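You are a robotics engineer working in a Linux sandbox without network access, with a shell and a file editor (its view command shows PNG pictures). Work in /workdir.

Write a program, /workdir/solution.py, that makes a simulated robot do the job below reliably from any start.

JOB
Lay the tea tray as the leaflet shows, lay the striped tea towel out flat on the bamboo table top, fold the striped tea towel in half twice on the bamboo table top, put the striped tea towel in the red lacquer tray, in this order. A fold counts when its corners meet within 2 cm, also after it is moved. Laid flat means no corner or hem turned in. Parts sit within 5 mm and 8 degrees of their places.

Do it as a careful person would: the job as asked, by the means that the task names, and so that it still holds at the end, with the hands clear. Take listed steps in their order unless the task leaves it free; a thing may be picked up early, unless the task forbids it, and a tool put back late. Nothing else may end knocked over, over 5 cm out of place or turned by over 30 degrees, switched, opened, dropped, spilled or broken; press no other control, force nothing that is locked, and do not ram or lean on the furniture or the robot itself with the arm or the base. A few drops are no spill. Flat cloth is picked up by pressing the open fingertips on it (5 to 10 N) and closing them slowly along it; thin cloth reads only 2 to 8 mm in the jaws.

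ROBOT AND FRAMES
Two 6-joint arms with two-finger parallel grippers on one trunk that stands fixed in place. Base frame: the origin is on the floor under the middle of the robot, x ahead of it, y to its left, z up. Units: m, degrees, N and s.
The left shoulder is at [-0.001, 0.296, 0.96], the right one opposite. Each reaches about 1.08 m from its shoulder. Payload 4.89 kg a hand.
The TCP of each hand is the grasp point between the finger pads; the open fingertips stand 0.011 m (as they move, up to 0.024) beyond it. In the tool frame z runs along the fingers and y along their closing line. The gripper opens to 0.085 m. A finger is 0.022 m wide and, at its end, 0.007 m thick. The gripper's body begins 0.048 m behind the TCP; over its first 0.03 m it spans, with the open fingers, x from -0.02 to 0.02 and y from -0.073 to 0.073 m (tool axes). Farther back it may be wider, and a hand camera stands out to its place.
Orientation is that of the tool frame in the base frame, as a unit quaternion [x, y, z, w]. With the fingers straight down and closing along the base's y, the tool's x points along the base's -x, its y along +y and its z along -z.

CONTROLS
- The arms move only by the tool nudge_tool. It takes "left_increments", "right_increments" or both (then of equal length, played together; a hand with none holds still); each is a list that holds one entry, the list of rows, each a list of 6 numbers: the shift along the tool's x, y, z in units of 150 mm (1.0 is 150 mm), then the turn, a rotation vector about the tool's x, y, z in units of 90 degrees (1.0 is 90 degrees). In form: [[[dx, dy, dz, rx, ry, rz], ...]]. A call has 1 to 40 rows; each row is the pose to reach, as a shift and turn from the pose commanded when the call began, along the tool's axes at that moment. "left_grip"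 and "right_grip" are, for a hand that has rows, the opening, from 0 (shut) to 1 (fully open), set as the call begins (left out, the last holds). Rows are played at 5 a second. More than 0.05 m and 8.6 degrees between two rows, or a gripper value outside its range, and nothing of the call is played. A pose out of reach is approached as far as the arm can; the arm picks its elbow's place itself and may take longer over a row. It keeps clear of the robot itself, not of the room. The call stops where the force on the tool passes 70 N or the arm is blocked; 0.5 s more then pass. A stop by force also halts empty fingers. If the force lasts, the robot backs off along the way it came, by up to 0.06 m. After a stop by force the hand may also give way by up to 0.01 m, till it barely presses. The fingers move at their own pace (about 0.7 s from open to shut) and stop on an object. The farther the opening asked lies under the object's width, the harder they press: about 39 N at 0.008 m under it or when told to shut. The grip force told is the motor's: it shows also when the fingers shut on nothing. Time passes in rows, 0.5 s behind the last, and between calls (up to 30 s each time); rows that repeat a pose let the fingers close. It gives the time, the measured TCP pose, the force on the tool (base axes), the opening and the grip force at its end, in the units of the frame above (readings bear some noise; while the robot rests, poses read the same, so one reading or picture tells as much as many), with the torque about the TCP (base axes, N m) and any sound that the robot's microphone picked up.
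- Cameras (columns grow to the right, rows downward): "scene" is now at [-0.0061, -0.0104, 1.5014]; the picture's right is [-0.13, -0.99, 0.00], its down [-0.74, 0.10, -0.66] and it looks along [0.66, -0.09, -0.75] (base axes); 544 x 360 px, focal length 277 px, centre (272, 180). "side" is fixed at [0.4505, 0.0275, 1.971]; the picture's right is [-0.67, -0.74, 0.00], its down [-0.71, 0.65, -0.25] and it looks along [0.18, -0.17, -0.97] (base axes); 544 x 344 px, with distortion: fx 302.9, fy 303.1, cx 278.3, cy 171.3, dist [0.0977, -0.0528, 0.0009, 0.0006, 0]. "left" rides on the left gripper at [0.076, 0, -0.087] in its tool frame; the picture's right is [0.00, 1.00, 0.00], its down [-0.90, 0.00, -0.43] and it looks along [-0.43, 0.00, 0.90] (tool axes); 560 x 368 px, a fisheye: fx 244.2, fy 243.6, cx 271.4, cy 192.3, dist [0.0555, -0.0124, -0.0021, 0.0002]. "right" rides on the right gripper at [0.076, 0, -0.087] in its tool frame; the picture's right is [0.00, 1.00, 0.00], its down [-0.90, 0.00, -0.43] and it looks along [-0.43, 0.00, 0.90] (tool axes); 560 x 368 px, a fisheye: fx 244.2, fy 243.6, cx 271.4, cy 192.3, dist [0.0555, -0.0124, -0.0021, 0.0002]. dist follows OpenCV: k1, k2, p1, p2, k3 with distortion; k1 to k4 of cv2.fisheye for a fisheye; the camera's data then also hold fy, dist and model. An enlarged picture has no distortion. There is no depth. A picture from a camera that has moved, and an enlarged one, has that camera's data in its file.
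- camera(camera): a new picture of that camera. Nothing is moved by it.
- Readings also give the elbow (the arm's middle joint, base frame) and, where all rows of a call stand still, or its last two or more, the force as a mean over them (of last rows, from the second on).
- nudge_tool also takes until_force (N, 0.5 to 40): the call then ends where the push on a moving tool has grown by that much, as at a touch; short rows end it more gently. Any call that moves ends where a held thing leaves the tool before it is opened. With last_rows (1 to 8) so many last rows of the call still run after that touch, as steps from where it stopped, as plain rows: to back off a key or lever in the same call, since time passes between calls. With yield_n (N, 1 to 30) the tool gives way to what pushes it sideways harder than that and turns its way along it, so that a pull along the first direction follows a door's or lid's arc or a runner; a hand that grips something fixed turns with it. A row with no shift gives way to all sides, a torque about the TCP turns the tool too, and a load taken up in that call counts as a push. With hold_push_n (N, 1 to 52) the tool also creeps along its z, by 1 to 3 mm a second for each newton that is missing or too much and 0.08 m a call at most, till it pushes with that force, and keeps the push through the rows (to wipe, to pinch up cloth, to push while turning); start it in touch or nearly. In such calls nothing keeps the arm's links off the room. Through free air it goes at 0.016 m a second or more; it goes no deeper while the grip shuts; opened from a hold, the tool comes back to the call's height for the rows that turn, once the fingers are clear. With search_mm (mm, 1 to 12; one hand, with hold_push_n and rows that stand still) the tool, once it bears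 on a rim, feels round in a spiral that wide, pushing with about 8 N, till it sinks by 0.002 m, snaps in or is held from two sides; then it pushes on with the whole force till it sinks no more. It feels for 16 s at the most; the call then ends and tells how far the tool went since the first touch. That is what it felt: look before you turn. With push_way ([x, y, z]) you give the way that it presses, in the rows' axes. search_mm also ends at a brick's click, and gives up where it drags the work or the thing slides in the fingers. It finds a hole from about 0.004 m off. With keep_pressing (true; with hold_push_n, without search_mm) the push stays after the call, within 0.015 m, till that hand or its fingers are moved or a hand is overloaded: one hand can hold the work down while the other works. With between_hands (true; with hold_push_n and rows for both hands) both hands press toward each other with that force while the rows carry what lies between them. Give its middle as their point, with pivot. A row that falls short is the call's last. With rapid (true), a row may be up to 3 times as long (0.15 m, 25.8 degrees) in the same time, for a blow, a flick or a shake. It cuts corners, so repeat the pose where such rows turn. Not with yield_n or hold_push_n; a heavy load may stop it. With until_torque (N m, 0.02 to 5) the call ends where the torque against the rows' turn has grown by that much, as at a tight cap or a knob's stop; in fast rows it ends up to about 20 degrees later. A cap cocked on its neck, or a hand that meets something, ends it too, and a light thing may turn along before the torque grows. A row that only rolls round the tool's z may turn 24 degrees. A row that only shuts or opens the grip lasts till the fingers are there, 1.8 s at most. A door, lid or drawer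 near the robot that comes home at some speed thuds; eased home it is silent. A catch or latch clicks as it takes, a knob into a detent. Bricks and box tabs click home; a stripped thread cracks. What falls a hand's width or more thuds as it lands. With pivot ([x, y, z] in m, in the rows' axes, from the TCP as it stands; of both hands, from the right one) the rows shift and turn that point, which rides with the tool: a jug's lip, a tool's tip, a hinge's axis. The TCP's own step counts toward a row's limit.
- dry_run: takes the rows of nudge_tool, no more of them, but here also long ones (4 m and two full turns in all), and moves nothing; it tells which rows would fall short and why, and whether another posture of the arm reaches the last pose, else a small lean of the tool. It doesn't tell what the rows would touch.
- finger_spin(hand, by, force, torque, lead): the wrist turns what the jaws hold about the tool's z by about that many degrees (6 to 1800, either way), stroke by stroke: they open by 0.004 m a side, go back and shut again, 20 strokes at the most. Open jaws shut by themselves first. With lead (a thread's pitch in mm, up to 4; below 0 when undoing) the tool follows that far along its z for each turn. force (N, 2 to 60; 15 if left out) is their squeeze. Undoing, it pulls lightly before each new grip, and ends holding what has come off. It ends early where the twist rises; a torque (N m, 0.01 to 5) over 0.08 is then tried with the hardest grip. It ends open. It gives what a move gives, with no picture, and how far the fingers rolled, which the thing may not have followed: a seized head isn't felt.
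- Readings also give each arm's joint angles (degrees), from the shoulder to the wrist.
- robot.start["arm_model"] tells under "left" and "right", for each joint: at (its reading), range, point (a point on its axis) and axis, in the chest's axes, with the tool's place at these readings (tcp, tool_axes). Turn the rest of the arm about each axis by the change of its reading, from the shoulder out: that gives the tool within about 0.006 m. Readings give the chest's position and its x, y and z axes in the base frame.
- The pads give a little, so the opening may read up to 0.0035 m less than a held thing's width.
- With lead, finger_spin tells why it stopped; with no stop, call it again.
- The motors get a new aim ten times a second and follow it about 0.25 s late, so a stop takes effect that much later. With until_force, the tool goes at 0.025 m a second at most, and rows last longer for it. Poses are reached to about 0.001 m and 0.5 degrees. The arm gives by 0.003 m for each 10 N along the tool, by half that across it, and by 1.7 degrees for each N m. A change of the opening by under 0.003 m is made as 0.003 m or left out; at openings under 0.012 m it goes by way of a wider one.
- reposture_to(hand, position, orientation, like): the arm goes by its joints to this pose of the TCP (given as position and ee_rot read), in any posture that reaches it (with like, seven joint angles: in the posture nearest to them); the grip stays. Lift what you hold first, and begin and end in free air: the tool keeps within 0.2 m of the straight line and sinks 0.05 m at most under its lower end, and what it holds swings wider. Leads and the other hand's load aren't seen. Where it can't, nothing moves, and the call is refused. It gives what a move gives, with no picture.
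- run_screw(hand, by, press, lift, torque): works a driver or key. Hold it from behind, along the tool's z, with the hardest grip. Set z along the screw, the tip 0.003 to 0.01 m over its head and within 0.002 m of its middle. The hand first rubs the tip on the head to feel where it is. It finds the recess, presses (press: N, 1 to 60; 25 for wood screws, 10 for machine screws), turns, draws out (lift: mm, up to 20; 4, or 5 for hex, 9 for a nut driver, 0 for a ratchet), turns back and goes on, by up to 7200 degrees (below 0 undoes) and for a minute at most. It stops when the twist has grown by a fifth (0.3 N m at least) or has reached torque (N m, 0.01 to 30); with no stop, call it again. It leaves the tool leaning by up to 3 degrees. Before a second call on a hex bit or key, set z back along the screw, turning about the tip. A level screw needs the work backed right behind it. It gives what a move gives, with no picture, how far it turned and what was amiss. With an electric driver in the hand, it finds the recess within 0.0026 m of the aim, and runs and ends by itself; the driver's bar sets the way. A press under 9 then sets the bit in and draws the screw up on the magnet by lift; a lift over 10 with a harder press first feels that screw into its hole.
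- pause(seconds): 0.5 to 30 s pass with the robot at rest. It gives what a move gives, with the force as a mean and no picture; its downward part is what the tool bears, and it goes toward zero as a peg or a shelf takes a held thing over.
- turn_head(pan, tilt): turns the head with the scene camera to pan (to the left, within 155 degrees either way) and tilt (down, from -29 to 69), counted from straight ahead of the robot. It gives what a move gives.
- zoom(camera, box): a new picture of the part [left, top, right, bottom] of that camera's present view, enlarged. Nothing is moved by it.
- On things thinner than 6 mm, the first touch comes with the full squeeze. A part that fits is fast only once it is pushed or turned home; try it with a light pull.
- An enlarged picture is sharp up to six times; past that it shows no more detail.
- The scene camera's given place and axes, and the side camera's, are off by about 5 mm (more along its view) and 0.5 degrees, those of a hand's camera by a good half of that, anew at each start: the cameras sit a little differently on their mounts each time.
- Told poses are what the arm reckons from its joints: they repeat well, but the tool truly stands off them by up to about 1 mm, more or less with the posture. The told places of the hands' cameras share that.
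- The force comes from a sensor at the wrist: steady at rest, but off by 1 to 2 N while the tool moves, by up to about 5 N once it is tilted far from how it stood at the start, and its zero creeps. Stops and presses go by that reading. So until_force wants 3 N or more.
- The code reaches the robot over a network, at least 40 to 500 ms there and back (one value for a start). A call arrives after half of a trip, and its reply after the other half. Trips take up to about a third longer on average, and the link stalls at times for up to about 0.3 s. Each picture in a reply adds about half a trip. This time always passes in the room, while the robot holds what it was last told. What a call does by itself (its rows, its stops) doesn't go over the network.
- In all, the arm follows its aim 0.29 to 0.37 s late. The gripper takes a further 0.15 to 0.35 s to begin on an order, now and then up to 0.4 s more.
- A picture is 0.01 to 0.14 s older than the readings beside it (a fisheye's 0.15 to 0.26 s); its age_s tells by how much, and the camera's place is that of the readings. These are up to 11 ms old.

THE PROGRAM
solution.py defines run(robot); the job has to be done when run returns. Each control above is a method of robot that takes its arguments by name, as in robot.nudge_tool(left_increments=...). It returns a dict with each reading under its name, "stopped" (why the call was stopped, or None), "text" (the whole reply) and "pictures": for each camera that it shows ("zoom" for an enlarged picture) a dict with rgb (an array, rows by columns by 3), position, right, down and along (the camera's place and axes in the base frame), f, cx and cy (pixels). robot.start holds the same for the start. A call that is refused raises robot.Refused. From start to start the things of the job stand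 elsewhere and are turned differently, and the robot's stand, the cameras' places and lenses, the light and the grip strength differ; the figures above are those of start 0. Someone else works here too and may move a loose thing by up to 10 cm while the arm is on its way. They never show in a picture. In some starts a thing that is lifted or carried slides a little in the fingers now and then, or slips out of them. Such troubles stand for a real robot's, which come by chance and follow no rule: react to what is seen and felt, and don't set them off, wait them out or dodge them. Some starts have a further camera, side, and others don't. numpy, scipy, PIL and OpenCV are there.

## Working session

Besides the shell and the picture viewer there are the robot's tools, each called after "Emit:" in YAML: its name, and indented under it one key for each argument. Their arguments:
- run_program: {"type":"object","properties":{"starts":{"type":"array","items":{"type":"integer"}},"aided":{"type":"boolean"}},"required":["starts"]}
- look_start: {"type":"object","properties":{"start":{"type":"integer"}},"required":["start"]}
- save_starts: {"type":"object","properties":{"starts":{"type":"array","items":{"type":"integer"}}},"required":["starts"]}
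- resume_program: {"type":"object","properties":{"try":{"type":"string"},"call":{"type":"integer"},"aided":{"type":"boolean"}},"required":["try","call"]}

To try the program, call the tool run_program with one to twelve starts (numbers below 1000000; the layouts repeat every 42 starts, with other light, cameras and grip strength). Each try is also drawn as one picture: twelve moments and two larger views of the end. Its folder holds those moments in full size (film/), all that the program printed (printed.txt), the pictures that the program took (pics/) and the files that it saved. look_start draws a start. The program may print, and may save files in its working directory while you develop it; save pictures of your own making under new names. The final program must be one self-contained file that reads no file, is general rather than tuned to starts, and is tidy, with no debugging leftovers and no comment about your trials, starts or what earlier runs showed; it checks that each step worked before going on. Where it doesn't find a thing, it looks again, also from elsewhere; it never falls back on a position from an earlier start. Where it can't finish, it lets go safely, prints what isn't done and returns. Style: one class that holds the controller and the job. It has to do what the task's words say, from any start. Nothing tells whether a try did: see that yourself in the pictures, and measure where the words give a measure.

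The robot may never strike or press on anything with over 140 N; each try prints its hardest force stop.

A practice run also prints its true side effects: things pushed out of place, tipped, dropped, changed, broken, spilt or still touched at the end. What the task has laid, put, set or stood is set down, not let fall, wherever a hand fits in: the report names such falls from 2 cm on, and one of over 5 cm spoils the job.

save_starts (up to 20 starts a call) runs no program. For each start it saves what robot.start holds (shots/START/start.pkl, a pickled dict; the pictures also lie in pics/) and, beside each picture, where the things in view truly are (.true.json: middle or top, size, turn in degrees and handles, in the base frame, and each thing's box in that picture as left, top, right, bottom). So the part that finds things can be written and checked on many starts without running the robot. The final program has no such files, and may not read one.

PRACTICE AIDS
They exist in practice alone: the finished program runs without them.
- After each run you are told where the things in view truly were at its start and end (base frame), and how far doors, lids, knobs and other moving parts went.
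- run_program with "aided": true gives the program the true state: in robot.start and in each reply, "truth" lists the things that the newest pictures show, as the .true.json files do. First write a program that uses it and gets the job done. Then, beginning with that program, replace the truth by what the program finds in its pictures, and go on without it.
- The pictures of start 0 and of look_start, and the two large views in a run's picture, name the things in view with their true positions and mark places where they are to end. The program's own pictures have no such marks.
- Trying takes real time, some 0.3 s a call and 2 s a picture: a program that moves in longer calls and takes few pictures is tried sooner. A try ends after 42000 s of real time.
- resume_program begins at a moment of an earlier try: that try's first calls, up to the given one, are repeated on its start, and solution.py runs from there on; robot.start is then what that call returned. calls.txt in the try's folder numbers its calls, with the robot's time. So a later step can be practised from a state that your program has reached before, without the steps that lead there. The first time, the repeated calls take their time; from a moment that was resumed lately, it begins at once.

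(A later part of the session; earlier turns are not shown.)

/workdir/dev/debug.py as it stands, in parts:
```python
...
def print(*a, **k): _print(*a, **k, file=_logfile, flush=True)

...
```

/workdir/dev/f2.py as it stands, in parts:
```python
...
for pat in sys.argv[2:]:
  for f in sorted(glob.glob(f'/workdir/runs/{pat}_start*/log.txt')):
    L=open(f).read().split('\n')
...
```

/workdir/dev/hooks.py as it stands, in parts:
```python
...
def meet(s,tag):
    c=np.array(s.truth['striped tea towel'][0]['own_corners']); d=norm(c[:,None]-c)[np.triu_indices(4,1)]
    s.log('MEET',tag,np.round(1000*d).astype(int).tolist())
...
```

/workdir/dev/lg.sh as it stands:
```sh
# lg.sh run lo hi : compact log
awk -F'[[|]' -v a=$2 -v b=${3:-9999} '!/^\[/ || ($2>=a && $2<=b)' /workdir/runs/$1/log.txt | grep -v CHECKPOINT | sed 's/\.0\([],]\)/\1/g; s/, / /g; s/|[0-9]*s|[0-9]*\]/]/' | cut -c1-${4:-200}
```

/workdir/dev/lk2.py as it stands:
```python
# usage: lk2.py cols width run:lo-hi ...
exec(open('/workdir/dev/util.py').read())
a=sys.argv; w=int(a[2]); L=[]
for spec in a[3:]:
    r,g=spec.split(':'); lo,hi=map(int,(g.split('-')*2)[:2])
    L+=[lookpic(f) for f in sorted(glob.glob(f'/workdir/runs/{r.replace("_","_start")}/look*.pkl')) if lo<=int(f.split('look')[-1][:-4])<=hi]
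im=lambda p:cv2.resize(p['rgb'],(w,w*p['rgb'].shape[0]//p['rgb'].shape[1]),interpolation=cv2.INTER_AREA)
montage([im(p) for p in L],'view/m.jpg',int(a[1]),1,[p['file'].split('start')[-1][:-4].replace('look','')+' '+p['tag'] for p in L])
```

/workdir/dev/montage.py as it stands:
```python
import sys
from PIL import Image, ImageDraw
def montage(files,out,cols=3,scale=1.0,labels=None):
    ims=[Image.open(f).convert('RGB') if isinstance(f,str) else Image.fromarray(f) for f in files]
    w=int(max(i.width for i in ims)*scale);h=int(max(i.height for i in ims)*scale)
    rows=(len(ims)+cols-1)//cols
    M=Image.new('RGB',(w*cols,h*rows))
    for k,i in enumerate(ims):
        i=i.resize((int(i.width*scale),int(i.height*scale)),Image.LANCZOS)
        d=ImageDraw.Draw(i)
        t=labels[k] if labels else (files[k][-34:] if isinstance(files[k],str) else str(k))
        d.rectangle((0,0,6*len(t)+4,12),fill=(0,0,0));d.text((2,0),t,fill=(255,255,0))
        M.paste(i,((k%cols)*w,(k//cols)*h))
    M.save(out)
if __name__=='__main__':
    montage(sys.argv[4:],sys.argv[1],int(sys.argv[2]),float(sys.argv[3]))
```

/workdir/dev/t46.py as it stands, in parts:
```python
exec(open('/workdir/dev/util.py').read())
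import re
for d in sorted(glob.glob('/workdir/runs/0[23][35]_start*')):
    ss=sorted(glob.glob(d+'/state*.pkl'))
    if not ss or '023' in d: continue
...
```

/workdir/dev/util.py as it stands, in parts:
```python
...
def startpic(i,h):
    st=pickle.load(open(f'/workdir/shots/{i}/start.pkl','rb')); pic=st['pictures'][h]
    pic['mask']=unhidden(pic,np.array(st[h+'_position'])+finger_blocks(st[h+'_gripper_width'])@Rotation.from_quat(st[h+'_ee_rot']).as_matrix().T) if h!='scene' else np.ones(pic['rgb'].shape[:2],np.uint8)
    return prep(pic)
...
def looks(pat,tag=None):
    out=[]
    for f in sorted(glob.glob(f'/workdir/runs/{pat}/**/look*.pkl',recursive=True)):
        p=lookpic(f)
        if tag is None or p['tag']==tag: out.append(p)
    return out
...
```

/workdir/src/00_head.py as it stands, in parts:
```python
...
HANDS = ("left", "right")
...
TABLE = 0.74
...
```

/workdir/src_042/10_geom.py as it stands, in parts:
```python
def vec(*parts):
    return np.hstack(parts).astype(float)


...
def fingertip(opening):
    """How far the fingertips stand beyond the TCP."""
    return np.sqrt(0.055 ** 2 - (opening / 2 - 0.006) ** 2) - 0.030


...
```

Emit:
run_program:
  starts: [29,21,17,24,26,5,1,14,22,25,30,20]
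  aided: true

```text
start 29: the program ran to its end; ended at 1251 s after 479 calls; force stops 0; side effects: none; picture: runs/044_start29/film.png
truly, at the start (base frame, m): clay teapot middle [0.514, -0.483, 0.767], turned -85.0 degrees; teapot lid middle [0.456, -0.319, 0.754], turned -40.0 degrees; small tea cup middle [0.436, -0.59, 0.756], turned 88.0 degrees; small tea cup middle [0.421, -0.424, 0.756], turned 3.0 degrees; small tea cup middle [0.604, -0.316, 0.756], turned -97.0 degrees; striped tea towel middle [0.707, -0.174, 0.762], its own corners [[0.693, -0.051, 0.741], [0.672, -0.178, 0.741], [0.729, -0.284, 0.741], [0.824, -0.133, 0.761]], 26% lying open; bamboo table top top [0.734, -0.17, 0.74], turned -90.0 degrees; towel tray top [0.671, 0.155, 0.744], turned -96.0 degrees; tea tray middle [0.684, -0.485, 0.751], turned -90.0 degrees; red lacquer tray middle [0.671, 0.155, 0.749], turned -96.0 degrees
truly, at the end (base frame, m): clay teapot middle [0.684, -0.546, 0.785], turned -90.0 degrees; teapot lid middle [0.683, -0.546, 0.82], turned -40.0 degrees; small tea cup middle [0.652, -0.408, 0.774], turned 102.0 degrees; small tea cup middle [0.649, -0.47, 0.774], turned 3.0 degrees; small tea cup middle [0.709, -0.439, 0.774], turned -97.0 degrees; striped tea towel middle [0.49, -0.276, 0.753], its own corners [[0.533, -0.156, 0.741], [0.528, -0.196, 0.741], [0.483, -0.26, 0.77], [0.528, -0.307, 0.747]], 25% lying open; bamboo table top top [0.734, -0.17, 0.74], turned -90.0 degrees; towel tray top [0.671, 0.155, 0.744], turned -96.0 degrees; red lacquer tray middle [0.671, 0.155, 0.749], turned -96.0 degrees

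start 21: the program ran to its end; ended at 1283 s after 511 calls; force stops 3, the hardest at 90 N; side effects: none; picture: runs/044_start21/film.png
truly, at the start (base frame, m): clay teapot middle [0.506, -0.584, 0.767], turned -85.0 degrees; teapot lid middle [0.388, -0.628, 0.754], turned -165.0 degrees; small tea cup middle [0.395, -0.541, 0.756], turned -163.0 degrees; small tea cup middle [0.419, -0.425, 0.756], turned 107.0 degrees; small tea cup middle [0.521, -0.302, 0.756], turned -112.0 degrees; striped tea towel middle [0.554, -0.164, 0.76], its own corners [[0.585, -0.063, 0.741], [0.518, -0.161, 0.741], [0.548, -0.278, 0.741], [0.66, -0.086, 0.741]], 23% lying open; bamboo table top top [0.684, -0.22, 0.74], turned -90.0 degrees; towel tray top [0.555, 0.069, 0.744], turned -98.0 degrees; red lacquer tray middle [0.555, 0.069, 0.749], turned -98.0 degrees; tea tray middle [0.634, -0.535, 0.751], turned -90.0 degrees; leaflet middle [0.843, -0.333, 0.873], turned -84.0 degrees
truly, at the end (base frame, m): clay teapot middle [0.643, -0.594, 0.785], turned -89.0 degrees; teapot lid middle [0.642, -0.594, 0.82], turned -165.0 degrees; small tea cup middle [0.665, -0.486, 0.774], turned -163.0 degrees; small tea cup middle [0.607, -0.519, 0.774], turned 105.0 degrees; small tea cup middle [0.605, -0.457, 0.774], turned -83.0 degrees; striped tea towel middle [0.436, -0.242, 0.747], its own corners [[0.59, -0.21, 0.741], [0.366, -0.437, 0.741], [0.558, -0.292, 0.741], [0.419, -0.033, 0.743]], 49% lying open; bamboo table top top [0.684, -0.22, 0.74], turned -90.0 degrees; towel tray top [0.555, 0.069, 0.744], turned -98.0 degrees; red lacquer tray middle [0.555, 0.069, 0.749], turned -98.0 degrees; leaflet middle [0.843, -0.333, 0.873],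 turned -84.0 degrees

start 17: the program ran to its end; ended at 1395 s after 497 calls; force stops 0; side effects: none; picture: runs/044_start17/film.png
truly, at the start (base frame, m): clay teapot middle [0.679, -0.556, 0.767], turned -101.0 degrees; teapot lid middle [0.583, -0.567, 0.754], turned 85.0 degrees; small tea cup middle [0.581, -0.428, 0.756], turned 78.0 degrees; small tea cup middle [0.705, -0.418, 0.756], turned 106.0 degrees; small tea cup middle [0.616, -0.323, 0.756], turned -90.0 degrees; striped tea towel middle [0.746, -0.121, 0.76], its own corners [[0.762, -0.004, 0.741], [0.703, -0.107, 0.742], [0.754, -0.238, 0.741], [0.842, -0.033, 0.76]], 23% lying open; bamboo table top top [0.884, -0.17, 0.74], turned -90.0 degrees; towel tray top [0.793, 0.146, 0.744], turned -102.0 degrees; red lacquer tray middle [0.793, 0.146, 0.749], turned -102.0 degrees; tea tray middle [0.834, -0.485, 0.751], turned -90.0 degrees
truly, at the end (base frame, m): clay teapot middle [0.835, -0.544, 0.785], turned -90.0 degrees; teapot lid middle [0.836, -0.544, 0.82], turned 85.0 degrees; small tea cup middle [0.8, -0.469, 0.774], turned 129.0 degrees; small tea cup middle [0.86, -0.438, 0.774], turned 106.0 degrees; small tea cup middle [0.801, -0.407, 0.774], turned -90.0 degrees; striped tea towel middle [0.801, 0.147, 0.749], its own corners [[0.884, 0.219, 0.755], [0.876, 0.222, 0.76], [0.881, 0.215, 0.749], [0.879, 0.217, 0.75]], 26% lying open; bamboo table top top [0.884, -0.17, 0.74], turned -90.0 degrees; towel tray top [0.793, 0.146, 0.744], turned -102.0 degrees; red lacquer tray middle [0.793, 0.146, 0.749], turned -102.0 degrees; tea tray middle [0.834, -0.485, 0.751], turned -90.0 degrees

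start 24: the program ran to its end; ended at 1138 s after 437 calls; force stops 0; side effects: none; picture: runs/044_start24/film.png
truly, at the start (base frame, m): clay teapot middle [0.55, -0.48, 0.767], turned -93.0 degrees; teapot lid middle [0.537, -0.193, 0.754], turned 132.0 degrees; small tea cup middle [0.469, -0.513, 0.756], turned -104.0 degrees; small tea cup middle [0.427, -0.385, 0.756], turned 93.0 degrees; small tea cup middle [0.537, -0.365, 0.756], turned 121.0 degrees; striped tea towel middle [0.709, -0.127, 0.763], its own corners [[0.733, -0.017, 0.741], [0.678, -0.126, 0.741], [0.695, -0.247, 0.741], [0.827, -0.088, 0.77]], 24% lying open; bamboo table top top [0.734, -0.12, 0.74], turned -90.0 degrees; towel tray top [0.529, 0.182, 0.744], turned -87.0 degrees; red lacquer tray middle [0.529, 0.182, 0.749], turned -87.0 degrees; tea tray middle [0.684, -0.435, 0.751], turned -90.0 degrees
truly, at the end (base frame, m): clay teapot middle [0.685, -0.495, 0.785], turned -90.0 degrees; teapot lid middle [0.686, -0.496, 0.82], turned 133.0 degrees; small tea cup middle [0.65, -0.417, 0.774], turned -59.0 degrees; small tea cup middle [0.653, -0.357, 0.774], turned 93.0 degrees; small tea cup middle [0.71, -0.388, 0.774], turned 126.0 degrees; striped tea towel middle [0.534, 0.184, 0.748], its own corners [[0.594, 0.277, 0.75], [0.594, 0.275, 0.753], [0.593, 0.271, 0.745], [0.595, 0.272, 0.746]], 26% lying open; bamboo table top top [0.734, -0.12, 0.74], turned -90.0 degrees; towel tray top [0.529, 0.182, 0.744], turned -87.0 degrees; red lacquer tray middle [0.529, 0.182, 0.749], turned -87.0 degrees

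start 26: the program ran to its end; ended at 1059 s after 429 calls; force stops 0; side effects: none; picture: runs/044_start26/film.png
truly, at the start (base frame, m): clay teapot middle [0.673, -0.514, 0.767], turned -75.0 degrees; teapot lid middle [0.579, -0.516, 0.754], turned 167.0 degrees; small tea cup middle [0.566, -0.258, 0.756], turned 96.0 degrees; small tea cup middle [0.601, -0.359, 0.756], turned -93.0 degrees; small tea cup middle [0.725, -0.304, 0.756], turned -47.0 degrees; striped tea towel middle [0.773, -0.127, 0.758], its own corners [[0.792, -0.015, 0.741], [0.73, -0.116, 0.742], [0.764, -0.24, 0.741], [0.821, -0.072, 0.751]], 22% lying open; bamboo table top top [0.884, -0.17, 0.74], turned -90.0 degrees; towel tray top [0.723, 0.145, 0.744], turned -100.0 degrees; red lacquer tray middle [0.723, 0.145, 0.749], turned -100.0 degrees
truly, at the end (base frame, m): clay teapot middle [0.832, -0.545, 0.785], turned -91.0 degrees; teapot lid middle [0.83, -0.545, 0.82], turned 167.0 degrees; small tea cup middle [0.799, -0.406, 0.774], turned 96.0 degrees; small tea cup middle [0.8, -0.469, 0.774], turned -93.0 degrees; small tea cup middle [0.859, -0.438, 0.774], turned -46.0 degrees; striped tea towel middle [0.741, -0.171, 0.742], its own corners [[0.562, -0.043, 0.742], [0.878, -0.027, 0.741], [0.917, -0.301, 0.741], [0.578, -0.328, 0.75]], 94% lying open; bamboo table top top [0.884, -0.17, 0.74], turned -90.0 degrees; towel tray top [0.723, 0.145, 0.744], turned -100.0 degrees; red lacquer tray middle [0.723, 0.145, 0.749], turned -100.0 degrees; leaflet middle [1.018, -0.355, 0.873], turned -90.0 degrees

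start 5: the program ran to its end; ended at 1327 s after 552 calls; force stops 0; side effects: tea towel is still touched; picture: runs/044_start5/film.png
truly, at the start (base frame, m): clay teapot middle [0.679, -0.547, 0.767], turned 61.0 degrees; teapot lid middle [0.572, -0.613, 0.754], turned 145.0 degrees; small tea cup middle [0.552, -0.524, 0.756], turned 69.0 degrees; small tea cup middle [0.609, -0.358, 0.756], turned 66.0 degrees; small tea cup middle [0.712, -0.301, 0.756], turned 77.0 degrees; striped tea towel middle [0.787, -0.189, 0.76], its own corners [[0.755, -0.068, 0.741], [0.753, -0.191, 0.741], [0.815, -0.295, 0.741], [0.907, -0.181, 0.741]], 24% lying open; bamboo table top top [0.884, -0.22, 0.74], turned -90.0 degrees; towel tray top [0.781, 0.077, 0.744], turned -109.0 degrees; red lacquer tray middle [0.781, 0.077, 0.749], turned -109.0 degrees
truly, at the end (base frame, m): clay teapot middle [0.833, -0.595, 0.785], turned -90.0 degrees; teapot lid middle [0.832, -0.595, 0.82], turned 145.0 degrees; small tea cup middle [0.801, -0.52, 0.774], turned 69.0 degrees; small tea cup middle [0.8, -0.458, 0.774], turned 66.0 degrees; small tea cup middle [0.86, -0.488, 0.774], turned 77.0 degrees; striped tea towel middle [0.595, -0.239, 0.744], its own corners [[0.513, -0.174, 0.764], [0.521, -0.175, 0.772], [0.521, -0.172, 0.759], [0.517, -0.172, 0.762]], 25% lying open; bamboo table top top [0.884, -0.22, 0.74], turned -90.0 degrees; towel tray top [0.781, 0.077, 0.744], turned -109.0 degrees; tea tray middle [0.834, -0.535, 0.751], turned -90.0 degrees; red lacquer tray middle [0.781, 0.077, 0.749], turned -109.0 degrees

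start 1: the program ran to its end; ended at 1228 s after 527 calls; force stops 0; side effects: none; picture: runs/044_start1/film.png
truly, at the start (base frame, m): clay teapot middle [0.612, -0.509, 0.767], turned -91.0 degrees; teapot lid middle [0.52, -0.518, 0.754], turned 174.0 degrees; small tea cup middle [0.673, -0.272, 0.756], turned -68.0 degrees; small tea cup middle [0.524, -0.298, 0.756], turned -47.0 degrees; small tea cup middle [0.536, -0.39, 0.756], turned 178.0 degrees; striped tea towel middle [0.709, -0.121, 0.761], its own corners [[0.694, -0.012, 0.741], [0.674, -0.132, 0.741], [0.745, -0.236, 0.741], [0.816, -0.028, 0.752]], 24% lying open; bamboo table top top [0.784, -0.12, 0.74], turned -90.0 degrees; towel tray top [0.742, 0.211, 0.744], turned -95.0 degrees; tea tray middle [0.734, -0.435, 0.751], turned -90.0 degrees; red lacquer tray middle [0.742, 0.211, 0.749], turned -95.0 degrees
truly, at the end (base frame, m): clay teapot middle [0.732, -0.495, 0.785], turned -89.0 degrees; teapot lid middle [0.734, -0.495, 0.82], turned 174.0 degrees; small tea cup middle [0.759, -0.387, 0.774], turned -69.0 degrees; small tea cup middle [0.701, -0.356, 0.774], turned -47.0 degrees; small tea cup middle [0.701, -0.418, 0.774], turned 178.0 degrees; striped tea towel middle [0.538, -0.164, 0.751], its own corners [[0.496, -0.157, 0.755], [0.606, -0.09, 0.786], [0.7, -0.1, 0.741], [0.518, -0.102, 0.741]], 29% lying open; bamboo table top top [0.784, -0.12, 0.74], turned -90.0 degrees; towel tray top [0.742, 0.211, 0.744], turned -95.0 degrees; red lacquer tray middle [0.742, 0.211, 0.749], turned -95.0 degrees

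start 14: the program ran to its end; ended at 1124 s after 459 calls; force stops 0; side effects: none; picture: runs/044_start14/film.png
truly, at the start (base frame, m): clay teapot middle [0.64, -0.559, 0.767], turned -88.0 degrees; teapot lid middle [0.525, -0.536, 0.754], turned -85.0 degrees; small tea cup middle [0.596, -0.406, 0.756], turned -86.0 degrees; small tea cup middle [0.602, -0.247, 0.756], turned 7.0 degrees; small tea cup middle [0.749, -0.318, 0.756], turned -84.0 degrees; striped tea towel middle [0.713, -0.175, 0.761], its own corners [[0.707, -0.059, 0.741], [0.666, -0.169, 0.742], [0.731, -0.289, 0.741], [0.844, -0.13, 0.759]], 26% lying open; bamboo table top top [0.834, -0.17, 0.74], turned -90.0 degrees; towel tray top [0.759, 0.112, 0.744], turned -93.0 degrees; red lacquer tray middle [0.759, 0.112, 0.749], turned -93.0 degrees; tea tray middle [0.784, -0.485, 0.751], turned -90.0 degrees
truly, at the end (base frame, m): clay teapot middle [0.785, -0.546, 0.785], turned -90.0 degrees; teapot lid middle [0.784, -0.547, 0.82], turned -85.0 degrees; small tea cup middle [0.749, -0.467, 0.774], turned -86.0 degrees; small tea cup middle [0.751, -0.404, 0.774], turned 8.0 degrees; small tea cup middle [0.811, -0.439, 0.774], turned -85.0 degrees; striped tea towel middle [0.686, -0.182, 0.742], its own corners [[0.511, -0.333, 0.742], [0.862, -0.317, 0.75], [0.861, -0.029, 0.745], [0.507, -0.04, 0.741]], 98% lying open; bamboo table top top [0.834, -0.17, 0.74], turned -90.0 degrees; towel tray top [0.759, 0.112, 0.744], turned -93.0 degrees; red lacquer tray middle [0.759, 0.112, 0.749], turned -93.0 degrees; leaflet middle [1.016, -0.297, 0.873], turned -93.0 degrees

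start 22: the program ran to its end; ended at 1234 s after 470 calls; force stops 0; side effects: none; picture: runs/044_start22/film.png
truly, at the start (base frame, m): clay teapot middle [0.596, -0.502, 0.767], turned -88.0 degrees; teapot lid middle [0.599, -0.35, 0.754], turned 174.0 degrees; small tea cup middle [0.596, -0.244, 0.756], turned 74.0 degrees; small tea cup middle [0.481, -0.246, 0.756], turned -175.0 degrees; small tea cup middle [0.52, -0.314, 0.756], turned 89.0 degrees; striped tea towel middle [0.747, -0.055, 0.76], its own corners [[0.727, 0.078, 0.741], [0.71, -0.057, 0.742], [0.765, -0.171, 0.741], [0.852, -0.097, 0.759]], 24% lying open; bamboo table top top [0.784, -0.12, 0.74], turned -90.0 degrees; towel tray top [0.731, 0.19, 0.744], turned -104.0 degrees; red lacquer tray middle [0.731, 0.19, 0.749], turned -104.0 degrees; tea tray middle [0.734, -0.435, 0.751], turned -90.0 degrees
truly, at the end (base frame, m): clay teapot middle [0.736, -0.495, 0.785], turned -90.0 degrees; teapot lid middle [0.736, -0.495, 0.82], turned 174.0 degrees; small tea cup middle [0.759, -0.387, 0.774], turned 74.0 degrees; small tea cup middle [0.702, -0.356, 0.774], turned -175.0 degrees; small tea cup middle [0.699, -0.417, 0.774], turned 89.0 degrees; striped tea towel middle [0.562, -0.157, 0.751], its own corners [[0.662, -0.083, 0.742], [0.667, -0.087, 0.741], [0.641, -0.155, 0.756], [0.527, -0.19, 0.754]], 30% lying open; bamboo table top top [0.784, -0.12, 0.74], turned -90.0 degrees; towel tray top [0.731, 0.19, 0.744], turned -104.0 degrees; red lacquer tray middle [0.731, 0.19, 0.749], turned -104.0 degrees; leaflet middle [0.959, -0.233, 0.873], turned -83.0 degrees

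start 25: the program ran to its end; ended at 1135 s after 414 calls; force stops 0; side effects: none; picture: runs/044_start25/film.png
truly, at the start (base frame, m): clay teapot middle [0.596, -0.448, 0.767], turned -88.0 degrees; teapot lid middle [0.491, -0.518, 0.754], turned -165.0 degrees; small tea cup middle [0.504, -0.354, 0.756], turned 172.0 degrees; small tea cup middle [0.482, -0.188, 0.756], turned 104.0 degrees; small tea cup middle [0.697, -0.261, 0.756], turned 10.0 degrees; striped tea towel middle [0.764, -0.144, 0.761], its own corners [[0.746, -0.033, 0.741], [0.727, -0.151, 0.741], [0.804, -0.243, 0.741], [0.865, -0.068, 0.763]], 23% lying open; bamboo table top top [0.784, -0.12, 0.74], turned -90.0 degrees; towel tray top [0.656, 0.184, 0.744], turned -107.0 degrees; red lacquer tray middle [0.656, 0.184, 0.749], turned -107.0 degrees
truly, at the end (base frame, m): clay teapot middle [0.734, -0.496, 0.785], turned -91.0 degrees; teapot lid middle [0.733, -0.496, 0.82], turned -167.0 degrees; small tea cup middle [0.701, -0.418, 0.774], turned 172.0 degrees; small tea cup middle [0.701, -0.356, 0.774], turned 104.0 degrees; small tea cup middle [0.76, -0.387, 0.774], turned 10.0 degrees; striped tea towel middle [0.635, -0.13, 0.742], its own corners [[0.465, -0.285, 0.741], [0.807, -0.255, 0.748], [0.806, 0.027, 0.746], [0.455, 0.005, 0.741]], 99% lying open; bamboo table top top [0.784, -0.12, 0.74], turned -90.0 degrees; towel tray top [0.656, 0.184, 0.744], turned -107.0 degrees; red lacquer tray middle [0.656, 0.184, 0.749], turned -107.0 degrees

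start 30: the program ran to its end; ended at 1088 s after 429 calls; force stops 0; side effects: none; picture: runs/044_start30/film.png
truly, at the start (base frame, m): clay teapot middle [0.591, -0.499, 0.767], turned -91.0 degrees; teapot lid middle [0.506, -0.329, 0.754], turned -140.0 degrees; small tea cup middle [0.567, -0.203, 0.756], turned -98.0 degrees; small tea cup middle [0.667, -0.26, 0.756], turned -20.0 degrees; small tea cup middle [0.479, -0.495, 0.756], turned 4.0 degrees; striped tea towel middle [0.734, -0.082, 0.762], its own corners [[0.687, 0.036, 0.741], [0.693, -0.09, 0.741], [0.764, -0.177, 0.741], [0.78, -0.01, 0.759]], 21% lying open; bamboo table top top [0.784, -0.12, 0.74], turned -90.0 degrees; towel tray top [0.622, 0.188, 0.744], turned -72.0 degrees; red lacquer tray middle [0.622, 0.188, 0.749], turned -72.0 degrees
truly, at the end (base frame, m): clay teapot middle [0.734, -0.494, 0.785], turned -90.0 degrees; teapot lid middle [0.735, -0.494, 0.82], turned -140.0 degrees; small tea cup middle [0.701, -0.355, 0.774], turned -98.0 degrees; small tea cup middle [0.759, -0.387, 0.774], turned -20.0 degrees; small tea cup middle [0.7, -0.419, 0.774], turned 40.0 degrees; striped tea towel middle [0.582, -0.199, 0.756], its own corners [[0.4, -0.274, 0.73], [0.619, -0.105, 0.742], [0.677, -0.131, 0.741], [0.53, -0.156, 0.746]], 29% lying open; bamboo table top top [0.784, -0.12, 0.74], turned -90.0 degrees; towel tray top [0.622, 0.188, 0.744], turned -72.0 degrees; red lacquer tray middle [0.622, 0.188, 0.749], turned -72.0 degrees; leaflet middle [0.945, -0.265, 0.873], turned -89.0 degrees

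start 20: the program ran to its end; ended at 1115 s after 460 calls; force stops 0; side effects: none; picture: runs/044_start20/film.png
truly, at the start (base frame, m): clay teapot middle [0.634, -0.532, 0.767], turned -67.0 degrees; teapot lid middle [0.526, -0.587, 0.754], turned -65.0 degrees; small tea cup middle [0.56, -0.379, 0.756], turned -168.0 degrees; small tea cup middle [0.669, -0.343, 0.756], turned 90.0 degrees; small tea cup middle [0.652, -0.415, 0.756], turned -90.0 degrees; striped tea towel middle [0.719, -0.133, 0.763], its own corners [[0.761, -0.029, 0.741], [0.679, -0.122, 0.741], [0.7, -0.248, 0.741], [0.835, -0.099, 0.766]], 22% lying open; bamboo table top top [0.834, -0.17, 0.74], turned -90.0 degrees; towel tray top [0.641, 0.124, 0.744], turned -98.0 degrees; red lacquer tray middle [0.641, 0.124, 0.749], turned -98.0 degrees
truly, at the end (base frame, m): clay teapot middle [0.784, -0.544, 0.785], turned -91.0 degrees; teapot lid middle [0.784, -0.544, 0.82], turned -65.0 degrees; small tea cup middle [0.749, -0.407, 0.774], turned -169.0 degrees; small tea cup middle [0.75, -0.47, 0.774], turned 90.0 degrees; small tea cup middle [0.811, -0.438, 0.774], turned -91.0 degrees; striped tea towel middle [0.679, -0.19, 0.742], its own corners [[0.501, -0.274, 0.741], [0.826, -0.319, 0.752], [0.862, -0.053, 0.741], [0.51, -0.037, 0.747]], 94% lying open; bamboo table top top [0.834, -0.17, 0.74], turned -90.0 degrees; towel tray top [0.641, 0.124, 0.744], turned -98.0 degrees; red lacquer tray middle [0.641, 0.124, 0.749], turned -98.0 degrees; leaflet middle [1.007, -0.27, 0.873], turned -96.0 degrees
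```

```bash
cd /workdir; cat dev/sum.py | head -30; python3 dev/sum.py 044 | cut -c1-900
```

```text
import glob,re,sys,numpy as np
for d in sorted(glob.glob('/workdir/runs/'+sys.argv[1]+'*'),key=lambda d:(int(d.split('start')[1]),d)):
    L=open(d+'/log.txt').read().splitlines(); row='== '+d.split('start')[-1]+' '+' '.join(l.split('VARIANT')[1] for l in L if 'VARIANT' in l)+[l.split(']')[0] for l in L if l.startswith('[')][-1]+']'
    for l in L:
        n=l[1:].split('|')[0]
        if ' pinch {' in l and 'retry' in l: row+=' R'
        if 'TOWEL check' in l:
            op=float(l.split(']]')[1].split()[0]); c=np.array(eval(l[l.index('[['):l.index(']]')+2])); k=l.split('check')[1][0]
            D=np.sort([np.linalg.norm(c[i]-c[j]) for i in range(4) for j in range(i)])
        if '] hang_taut' in l: t='%.0f'%(100*float(l.split('->')[1]))
        for a,b in (('] lay_doubled','D'),('] draw_over','W'),('] lay_flat','F')):
            if a in l: row+=' '+b+t
        for a,b in (('] stroke_out','stroke'),('] take_outermost','o'),('] put_towel_down','lay'),('] NIP right','nipR'),('] END','END\n   '),('] SHORT','(short!)'),('] STOP','(stop!)'),('] GAP','(gap!)')):
            if a in l and not row.endswith(b): row+=' '+b
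        if 'SHEET' in l:
            ok='+' if 'SHEET True' in l else '-'
            row+={'0':'@%s:%.0f%s'%(n,100*op,ok.strip('-')),'1':' <%s %.0f,%.0f%s>'%(n,*D[:2],ok),'2':' <<%s %.0f%s>>'%(n,D[-1],ok)}[k]
        if 'anew' in l or 'Stopped' in l: row+=' !'+l.split(':')[1][:40]+'\n     '
    print(row,'|',[l for l in L if l][-1][-20:])
== 1 [527|1228s|4966]@97:24 D32@112:44 W21@127:93 F26@149:98+ stroke@159:98+ W26@174:92 F26@196:100+ stroke@206:100+ <221 4,12+> <230 3,12+> <239 4,12+> <<253 14+>> <<262 13+>> <<271 16+>> <<289 15+>> <<298 12+>> <<307 12+>> ! the towel came to lie untidily in the t
      lay@318:26 o lay@334:37 o lay@347:41 D36@362:36 W22@377:85 F26@399:99+ <414 9,16+> <423 10,17+> <432 10,17+> (short!) <<446 23+>> <<455 21+>> <<464 24+>> <<482 16+>> <<491 17+>> <<500 17+>> ! the towel came to lie untidily in the t
      lay@511:26 o lay@527:29 | KeyError: 'time'
== 5 [552|1327s|5423]@115:24 D41@130:51 W22@145:93 F25@167:99+ stroke@177:99+ <192 7,15+> <201 5,16+> <210 6,15+> <<224 14+>> <<233 12+>> <<242 17+>> <<260 12+>> END
   @269:26 o lay@285:39 o lay@298:45 D37@313:52 W18@328:77 D41@343:51 W21@358:88 F23@380:90 D36@395:54 W22@410:91 F26@432:99+ stroke@442:92 W24@457:89 F26@479:99+ <494 1,13+> <503 4,14+> <512 3,14+> <<526 15+>> <<535 16+>> <<544 16+>> (stop!) |  at the table's edge
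== 14 [459|1124s|4891]@97:26 D39@112:55 o lay@125:31 D33@140:53 W19@155:72 D38@170:53 W20@185:83 F25@207:97 W26@222:91 F26@244:100+ <259 6,9+> <268 6,9+> <277 6,17+> (short!) <<291 28+>> <<300 27+>> <<309 30+>> <<327 23+>> <<336 26+>> <<345 27+>> ! the towel came to lie untidily in the t
      lay@356:26 o (stop!) lay@365:26 o lay@380:27 o lay@394:16 o lay@407:45 D38@422:39 W20@437:82 F26@459:98+ | KeyError: 'time'
== 17 [497|1395s|5360]@109:23 D22@124:70 W22@139:95 F26@161:100+ <176 2,12+> <185 2,13+> <194 6,12+> <<208 10+>> <<217 10+>> <<226 16+>> (stop!) ! a hand was stopped at the table's edge.
      lay@239:25 o lay@260:30 o lay@273:34 o lay@301:35 o lay@314:38 D34@329:56 (stop!) (short!) ! the towel has left the fingers.
      lay@346:36 D43@361:54 W22@376:83 F26@398:99+ <413 5,6+> <422 4,6+> <431 5,6+> <<445 12+>> <<454 10+>> <<463 9+>> <<472 12+>> <<490 14+>> END
    | [497|1395s|5360] END
== 20 [460|1115s|4843]@93:22 D34@108:50 W22@123:95 F26@145:100+ <160 6,7+> <169 5,6+> <178 6,6+> <<192 10+>> <<201 12+>> <<210 13+>> <<228 15+>> END
   @237:26 o lay@253:34 o lay@266:50 D36@281:56 W22@296:85 F23@318:90 W23@333:89 F23@355:91 ! the towel has left the fingers.
      lay@371:60 D40@386:54 W20@401:86 F23@423:90 W23@438:83 F23@460:94 | KeyError: 'time'
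== 21 [511|1283s|4841] (stop!) (short!) (stop!) (short!)@189:23 D21@204:80 W22@219:98+ stroke@229:98+ <244 5,7+> <253 6,7+> <262 5,9+> <<276 12+>> <<285 12+>> <<294 13+>> (stop!) ! a hand was stopped at the table's edge.
      lay@307:26 o lay@328:41 (stop!) D39@343:47 W21@358:79 R D37@378:51 (stop!) W19@393:71 D38@408:47 o lay@421:33 (stop!) D28@436:59 D40@451:50 W25@466:48 D41@481:48 W17@496:69 D40@511:49 | KeyError: 'time'
== 22 [470|1234s|4911]@99:24 D42@114:53 W23@129:96 F26@151:99+ <166 8,11+> <175 8,11+> <184 7,11+> <193 7,12+> <<207 14+>> <<216 13+>> <<225 14+>> (stop!) ! a hand was stopped at the table's edge.
      lay@238:27 o lay@252:22 o lay@265:36 o R ! the fingers got no hold of the towel.
      lay@296:32 o lay@310:46 (stop!) R D39@330:41 W20@345:85 F26@367:100+ <382 8,10+> <391 7,8+> <400 8,9+> (short!) <<414 18+>> <<423 23+>> <<432 20+>> <<450 22->> ! the towel came to lie untidily in the t
      lay@454:24 o lay@470:30 | KeyError: 'time'
== 24 [437|1138s|4753]@97:24 D36@112:40 W22@127:78 F26@149:99+ <164 3,4+> <173 4,4+> <182 3,4+> <<196 8+>> <<205 7+>> <<214 14+>> <<231 7+>> END
   @240:26 o (stop!) lay@249:26 o lay@264:27 o lay@285:41 o lay@298:34 D26@313:60 (stop!) R W19@333:84 F26@355:99+ <370 2,5+> <379 2,4+> <388 1,3+> <<402 8+>> <<411 9+>> <<420 13+>> <<437 9+>> END
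    | [437|1138s|4753] END
== 25 [414|1134s|4821]@97:23 D34@112:35 W21@127:72 D43@142:41 W19@157:78 F26@179:98+ <194 7,8+> <203 7,9+> <212 7,12+> <<226 10+>> <<235 10+>> <<244 10+>> (stop!) ! a hand was stopped at the table's edge.
      lay@257:26 o lay@285:34 o lay@298:29 o lay@319:26 o lay@332:39 (stop!) (short!) ! the towel has left the fingers.
      lay@349:35 o lay@362:32 D39@377:43 W23@392:91 F26@414:99+ | KeyError: 'time'
== 26 [429|1058s|4808]@112:22 D33@127:38 o lay@140:29 o lay@154:29 o lay@167:23 o lay@188:34 o lay@201:22 D18@216:30 W17@231:42 D20@246:28 o lay@259:42 D33@274:41 W21@289:85 F25@311:99+ stroke@328:99+ W24@343:83 F26@365:99+ stroke@382:92 W24@397:85 F26@419:97+ stroke@429:94 | KeyError: 'time'
== 29 [479|1251s|4981]@97:26 D35@112:37 W21@130:79 F24@152:99+ <167 4,31+> <176 4,31+> <185 4,31+> <<199 18+>> <<208 18+>> <<217 21+>> (stop!) ! a hand was stopped at the table's edge.
      lay@230:26 o lay@244:23 o lay@257:28 o lay@271:35 D43@286:46 W19@304:75 D41@319:46 W18@337:79 F26@359:98+ stroke@369:99+ <384 8,15+> <393 8,15+> <402 7,15+> <411 7,16+> <420 7,19+> <<434 19+>> <<443 19+>> <<452 25+>> (stop!) ! a hand was stopped at the table's edge.
      lay@465:26 o lay@479:25 | KeyError: 'time'
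== 30 [429|1087s|4840]@109:21 D37@124:52 W21@139:88 F26@161:100+ <176 6,8+> <185 7,8+> <194 5,45+> <203 5,44+> <212 5,45+> ! the towel would not come to lie at the 
      lay@216:51 o lay@237:29 o lay@250:32 D36@265:49 o lay@278:31 o lay@306:26 o lay@319:28 o lay@347:22 o lay@360:38 D42@375:46 o lay@388:24 o lay@416:26 o lay@429:29 | KeyError: 'time'
```

```bash
cd /workdir
grep -h "STOP\|SHORT" runs/044_start{5,17,22,25,29,21,1,14}/log.txt | sed 's/|[0-9]*s|[0-9]*//; s/  */ /g; s/, / /g' | cut -c1-330
```

```text
[551] STOP stopped in row 5 (left hand): the held thing left the tool; the commanded pose is now the measured one
[233] STOP stopped in row 5 (left hand): the held thing left the tool; the commanded pose is now the measured one
[334] STOP stopped in row 3 (left hand): the held thing left the tool; the commanded pose is now the measured one
[334] SHORT left [0.635 -0.0763 1.1347 57.6696 0.0 0.0] [0.755 -0.21 0.8382 -1.6253 17.9282 -2.3267] [] [ 36. 66. 37. 119. 99. 33.]
[334] SHORT right [0.635 -0.2843 1.1347 0.0 0.0 0.0] [0.6048 -0.3652 0.8391 -59.3334 0.2558 -0.0139] [] [ -8. 21. 114. 135. 90. 51.]
[232] STOP stopped in row 5 (left hand): the held thing left the tool; the commanded pose is now the measured one
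[315] STOP stopped in row 4 (right hand): the held thing left the tool; the commanded pose is now the measured one
[411] SHORT left [0.702 0.0097 0.7807 -5.0629 -0.2035 -36.2452] [0.7038 0.0173 0.7764 -4.3176 0.2273 -34.1207] [] [ 11. 48. 89. 144. 57. 10.]
[411] SHORT right [0.7002 -0.2057 0.7828 -162.682 -0.2196 36.2886] [0.7014 -0.2147 0.7799 -163.2822 -0.0872 34.1849] [] [ -6. 40. 99. 135. 56. 156.]
[251] STOP stopped in row 5 (left hand): the held thing left the tool; the commanded pose is now the measured one
[337] STOP stopped in row 4 (left hand): the held thing left the tool; the commanded pose is now the measured one
[337] SHORT left [0.7032 0.0431 1.0825 -90.0 0.0 0.0] [0.6373 -0.0312 0.8525 -107.0414 -3.0342 -7.6637] [] [ 25. 40. 80. 120. 82. -82.]
[337] SHORT right [0.7032 -0.1994 1.0825 90.0 0.0 0.0] [0.4901 -0.2408 0.8555 113.102 -7.5303 15.3149] [] [ -2. 11. 124. 126. 75. -116.]
[224] STOP stopped in row 5 (left hand): the held thing left the tool; the commanded pose is now the measured one
[459] STOP stopped in row 6 (left hand): the held thing left the tool; the commanded pose is now the measured one
[21] STOP stopped in row 7 (right hand): the held thing left the tool; the commanded pose is now the measured one
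[21] SHORT right [0.6347 -0.5914 0.8076 90.0427 0.0149 -20.0] [0.5423 -0.5838 0.8098 93.0474 0.9468 -20.2727] [] [ -26. 22. 126. 158. 108. -120.]
[97] STOP stopped in row 9 (right hand): the held thing left the tool; the commanded pose is now the measured one
[97] SHORT right [0.6426 -0.5915 0.8072 91.7506 0.4582 -14.993] [0.4374 -0.3389 0.8071 92.7784 1.0122 -14.929] [] [ 2. 11. 139. 150. 105. -91.]
[301] STOP stopped in row 5 (left hand): the held thing left the tool; the commanded pose is now the measured one
[332] STOP stopped in row 1 (right hand): the force on the tool passed its limit at 90 N (the readings are from after the stop); the commanded pose is now the measured one
[382] STOP stopped in row 4 (right hand): the force on the tool passed its limit at 70 N (the readings are from after the stop); the commanded pose is now the measured one
[425] STOP stopped in row 1 (right hand): the force on the tool passed its limit at 84 N (the readings are from after the stop); the commanded pose is now the measured one
[443] SHORT left [0.7026 0.0238 0.7801 -5.2925 0.2267 -35.4292] [0.7058 0.0319 0.7797 -4.682 0.4534 -34.4926] [] [ 10. 47. 90. 144. 56. 8.]
[288] SHORT left [0.7524 -0.0411 0.78 -5.298 -0.0183 -35.6721] [0.7538 -0.0335 0.7779 -4.6771 0.1202 -34.1173] [] [ 14. 54. 74. 138. 57. 13.]
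[362] STOP stopped in row 3 (left hand): the held thing left the tool; the commanded pose is now the measured one
```

```bash
cd /workdir && cat > dev/f3.py <<'E'
exec(open('/workdir/dev/util.py').read())
def tip(n,h): return np.array(n[h+'_position'])+fingertip(n[h+'_gripper_width'])*Rotation.from_quat(n[h+'_ee_rot']).as_matrix()[:,2]
for pat in sys.argv[1:]:
  for d in sorted(glob.glob(f'/workdir/runs/{pat}_start*')):
    fs=sorted(glob.glob(d+'/look*.pkl')); P=[pickle.load(open(f,'rb')) for f in fs]
    s=pickle.load(open(sorted(glob.glob(d+'/state*.pkl'))[0],'rb')); O=vec(s['front'],s['wall'],TABLE)
    for i in range(len(P)-3):
        if [p['tag'] for p in P[i:i+4]]==['faces','faces','snap','survey']:
            a,b=P[i+1]['now'],P[i+2]['now']; C=[np.array(p['truth']['striped tea towel'][0]['own_corners'])-O for p in (P[i-1],P[i+1],P[i+2],P[i+3])]
            top=np.argsort(C[0][:,0])[:2]; bot=np.argsort(C[0][:,0])[2:]; top=top[np.argsort(C[3][top,2])]; r=lambda v:str(np.round(1000*v).astype(int).tolist()).replace(', ',' ')
            ref=[k for k in bot if k!=1][0]
            print(d.split('/')[-1].replace('start',''),fs[i][-7:-4],'Fy',[round(n[h+'_force'][1]) for n in (a,b) for h in HANDS],'span',r(np.array([tip(n,'left')[1]-tip(n,'right')[1] for n in (a,b)])),'jut',r(C[0][top][:,::2]),'in hand',r(C[1][top]-(tip(a,'left')-O)),'laid',r((C[2][top]-C[2][ref])[:,:2]),'end',r((C[3][top]-C[3][ref])[:,:2]),'base moved',r((C[3][ref]-C[0][ref])[:2]))
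E
python3 dev/f3.py 044
```

```text
044_1 245 Fy [-15, 14, -14, 13] span [133 131] jut [[-16 1] [-12 0]] in hand [[-1 15 18] [3 13 13]] laid [[-15 -3] [-14 -7]] end [[1 1] [-6 -1]] base moved [-1 15]
044_1 438 Fy [-13, 13, -14, 14] span [137 136] jut [[-18 -5] [-9 3]] in hand [[-7 -1 1] [2 10 11]] laid [[8 -21] [-3 -8]] end [[7 -21] [6 -10]] base moved [-5 12]
044_14 283 Fy [-13, 12, -14, 14] span [134 132] jut [[-15 5] [-7 -10]] in hand [[-3 13 17] [12 4 1]] laid [[-14 -3] [-20 -15]] end [[-1 3] [-11 -16]] base moved [2 20]
044_17 200 Fy [-7, 9, -8, 10] span [135 132] jut [[-18 -2] [-16 -8]] in hand [[-4 13 18] [-3 13 14]] laid [[-14 -1] [-8 -4]] end [[-2 2] [-1 -1]] base moved [3 23]
044_17 437 Fy [-12, 13, -10, 12] span [133 132] jut [[-16 0] [-12 -2]] in hand [[0 15 19] [3 13 15]] laid [[-13 -4] [-10 -8]] end [[2 0] [2 -3]] base moved [-1 17]
044_20 184 Fy [-3, 6, -6, 8] span [140 136] jut [[-18 -4] [-13 -4]] in hand [[-6 10 14] [0 9 10]] laid [[-9 -9] [-9 -12]] end [[4 -3] [-5 -4]] base moved [0 -4]
044_21 268 Fy [-6, 3, -10, 10] span [139 133] jut [[-14 0] [-17 -8]] in hand [[-5 6 10] [-4 10 12]] laid [[-7 -4] [-4 -3]] end [[3 -7] [-3 3]] base moved [1 22]
044_22 199 Fy [-18, 16, -16, 14] span [133 131] jut [[-20 -2] [-13 -3]] in hand [[-7 14 18] [1 13 14]] laid [[-17 -1] [-20 -4]] end [[6 1] [2 -2]] base moved [-1 15]
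044_22 406 Fy [-18, 16, -19, 16] span [132 131] jut [[-20 3] [-12 -1]] in hand [[-3 16 20] [3 13 14]] laid [[-20 -3] [-19 -7]] end [[-6 8] [-10 4]] base moved [1 12]
044_24 188 Fy [-15, 15, -14, 14] span [132 132] jut [[-15 0] [-13 -1]] in hand [[-1 15 18] [1 14 15]] laid [[-16 -6] [-13 -9]] end [[6 -1] [3 -3]] base moved [-4 3]
044_24 394 Fy [-12, 12, -11, 11] span [136 135] jut [[-16 0] [-17 -2]] in hand [[-2 14 18] [-3 14 17]] laid [[-17 -2] [-11 -6]] end [[-2 3] [2 -1]] base moved [0 20]
044_25 218 Fy [-9, 12, -7, 9] span [136 133] jut [[-11 5] [-16 -6]] in hand [[3 13 15] [-4 10 12]] laid [[-18 -2] [-6 -5]] end [[-5 1] [-1 -2]] base moved [-3 21]
044_29 191 Fy [-10, 12, -11, 12] span [136 134] jut [[-15 0] [-11 0]] in hand [[1 15 17] [4 15 15]] laid [[-22 -3] [-19 -6]] end [[-6 2] [-11 -1]] base moved [0 22]
044_29 426 Fy [-9, 10, -8, 9] span [137 136] jut [[-8 8] [-14 -10]] in hand [[7 18 19] [-2 14 16]] laid [[-28 0] [-13 -3]] end [[-12 5] [-3 -3]] base moved [0 24]
044_5 216 Fy [-12, 10, -12, 9] span [134 131] jut [[-20 -1] [-15 -3]] in hand [[-5 17 21] [0 17 18]] laid [[-16 -4] [-17 -8]] end [[-2 2] [-4 -2]] base moved [1 19]
044_5 518 Fy [-10, 9, -10, 10] span [136 134] jut [[-18 7] [-13 -6]] in hand [[-4 15 19] [-3 13 14]] laid [[-15 -2] [-10 -6]] end [[-5 6] [0 -3]] base moved [4 24]
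```

```bash
cd /workdir
python3 dev/lk2.py 6 280 044_1:432-446 044_14:268-291 044_30:185-203 044_29:152-176 044_22:405-414
```

```text
(no output)
```

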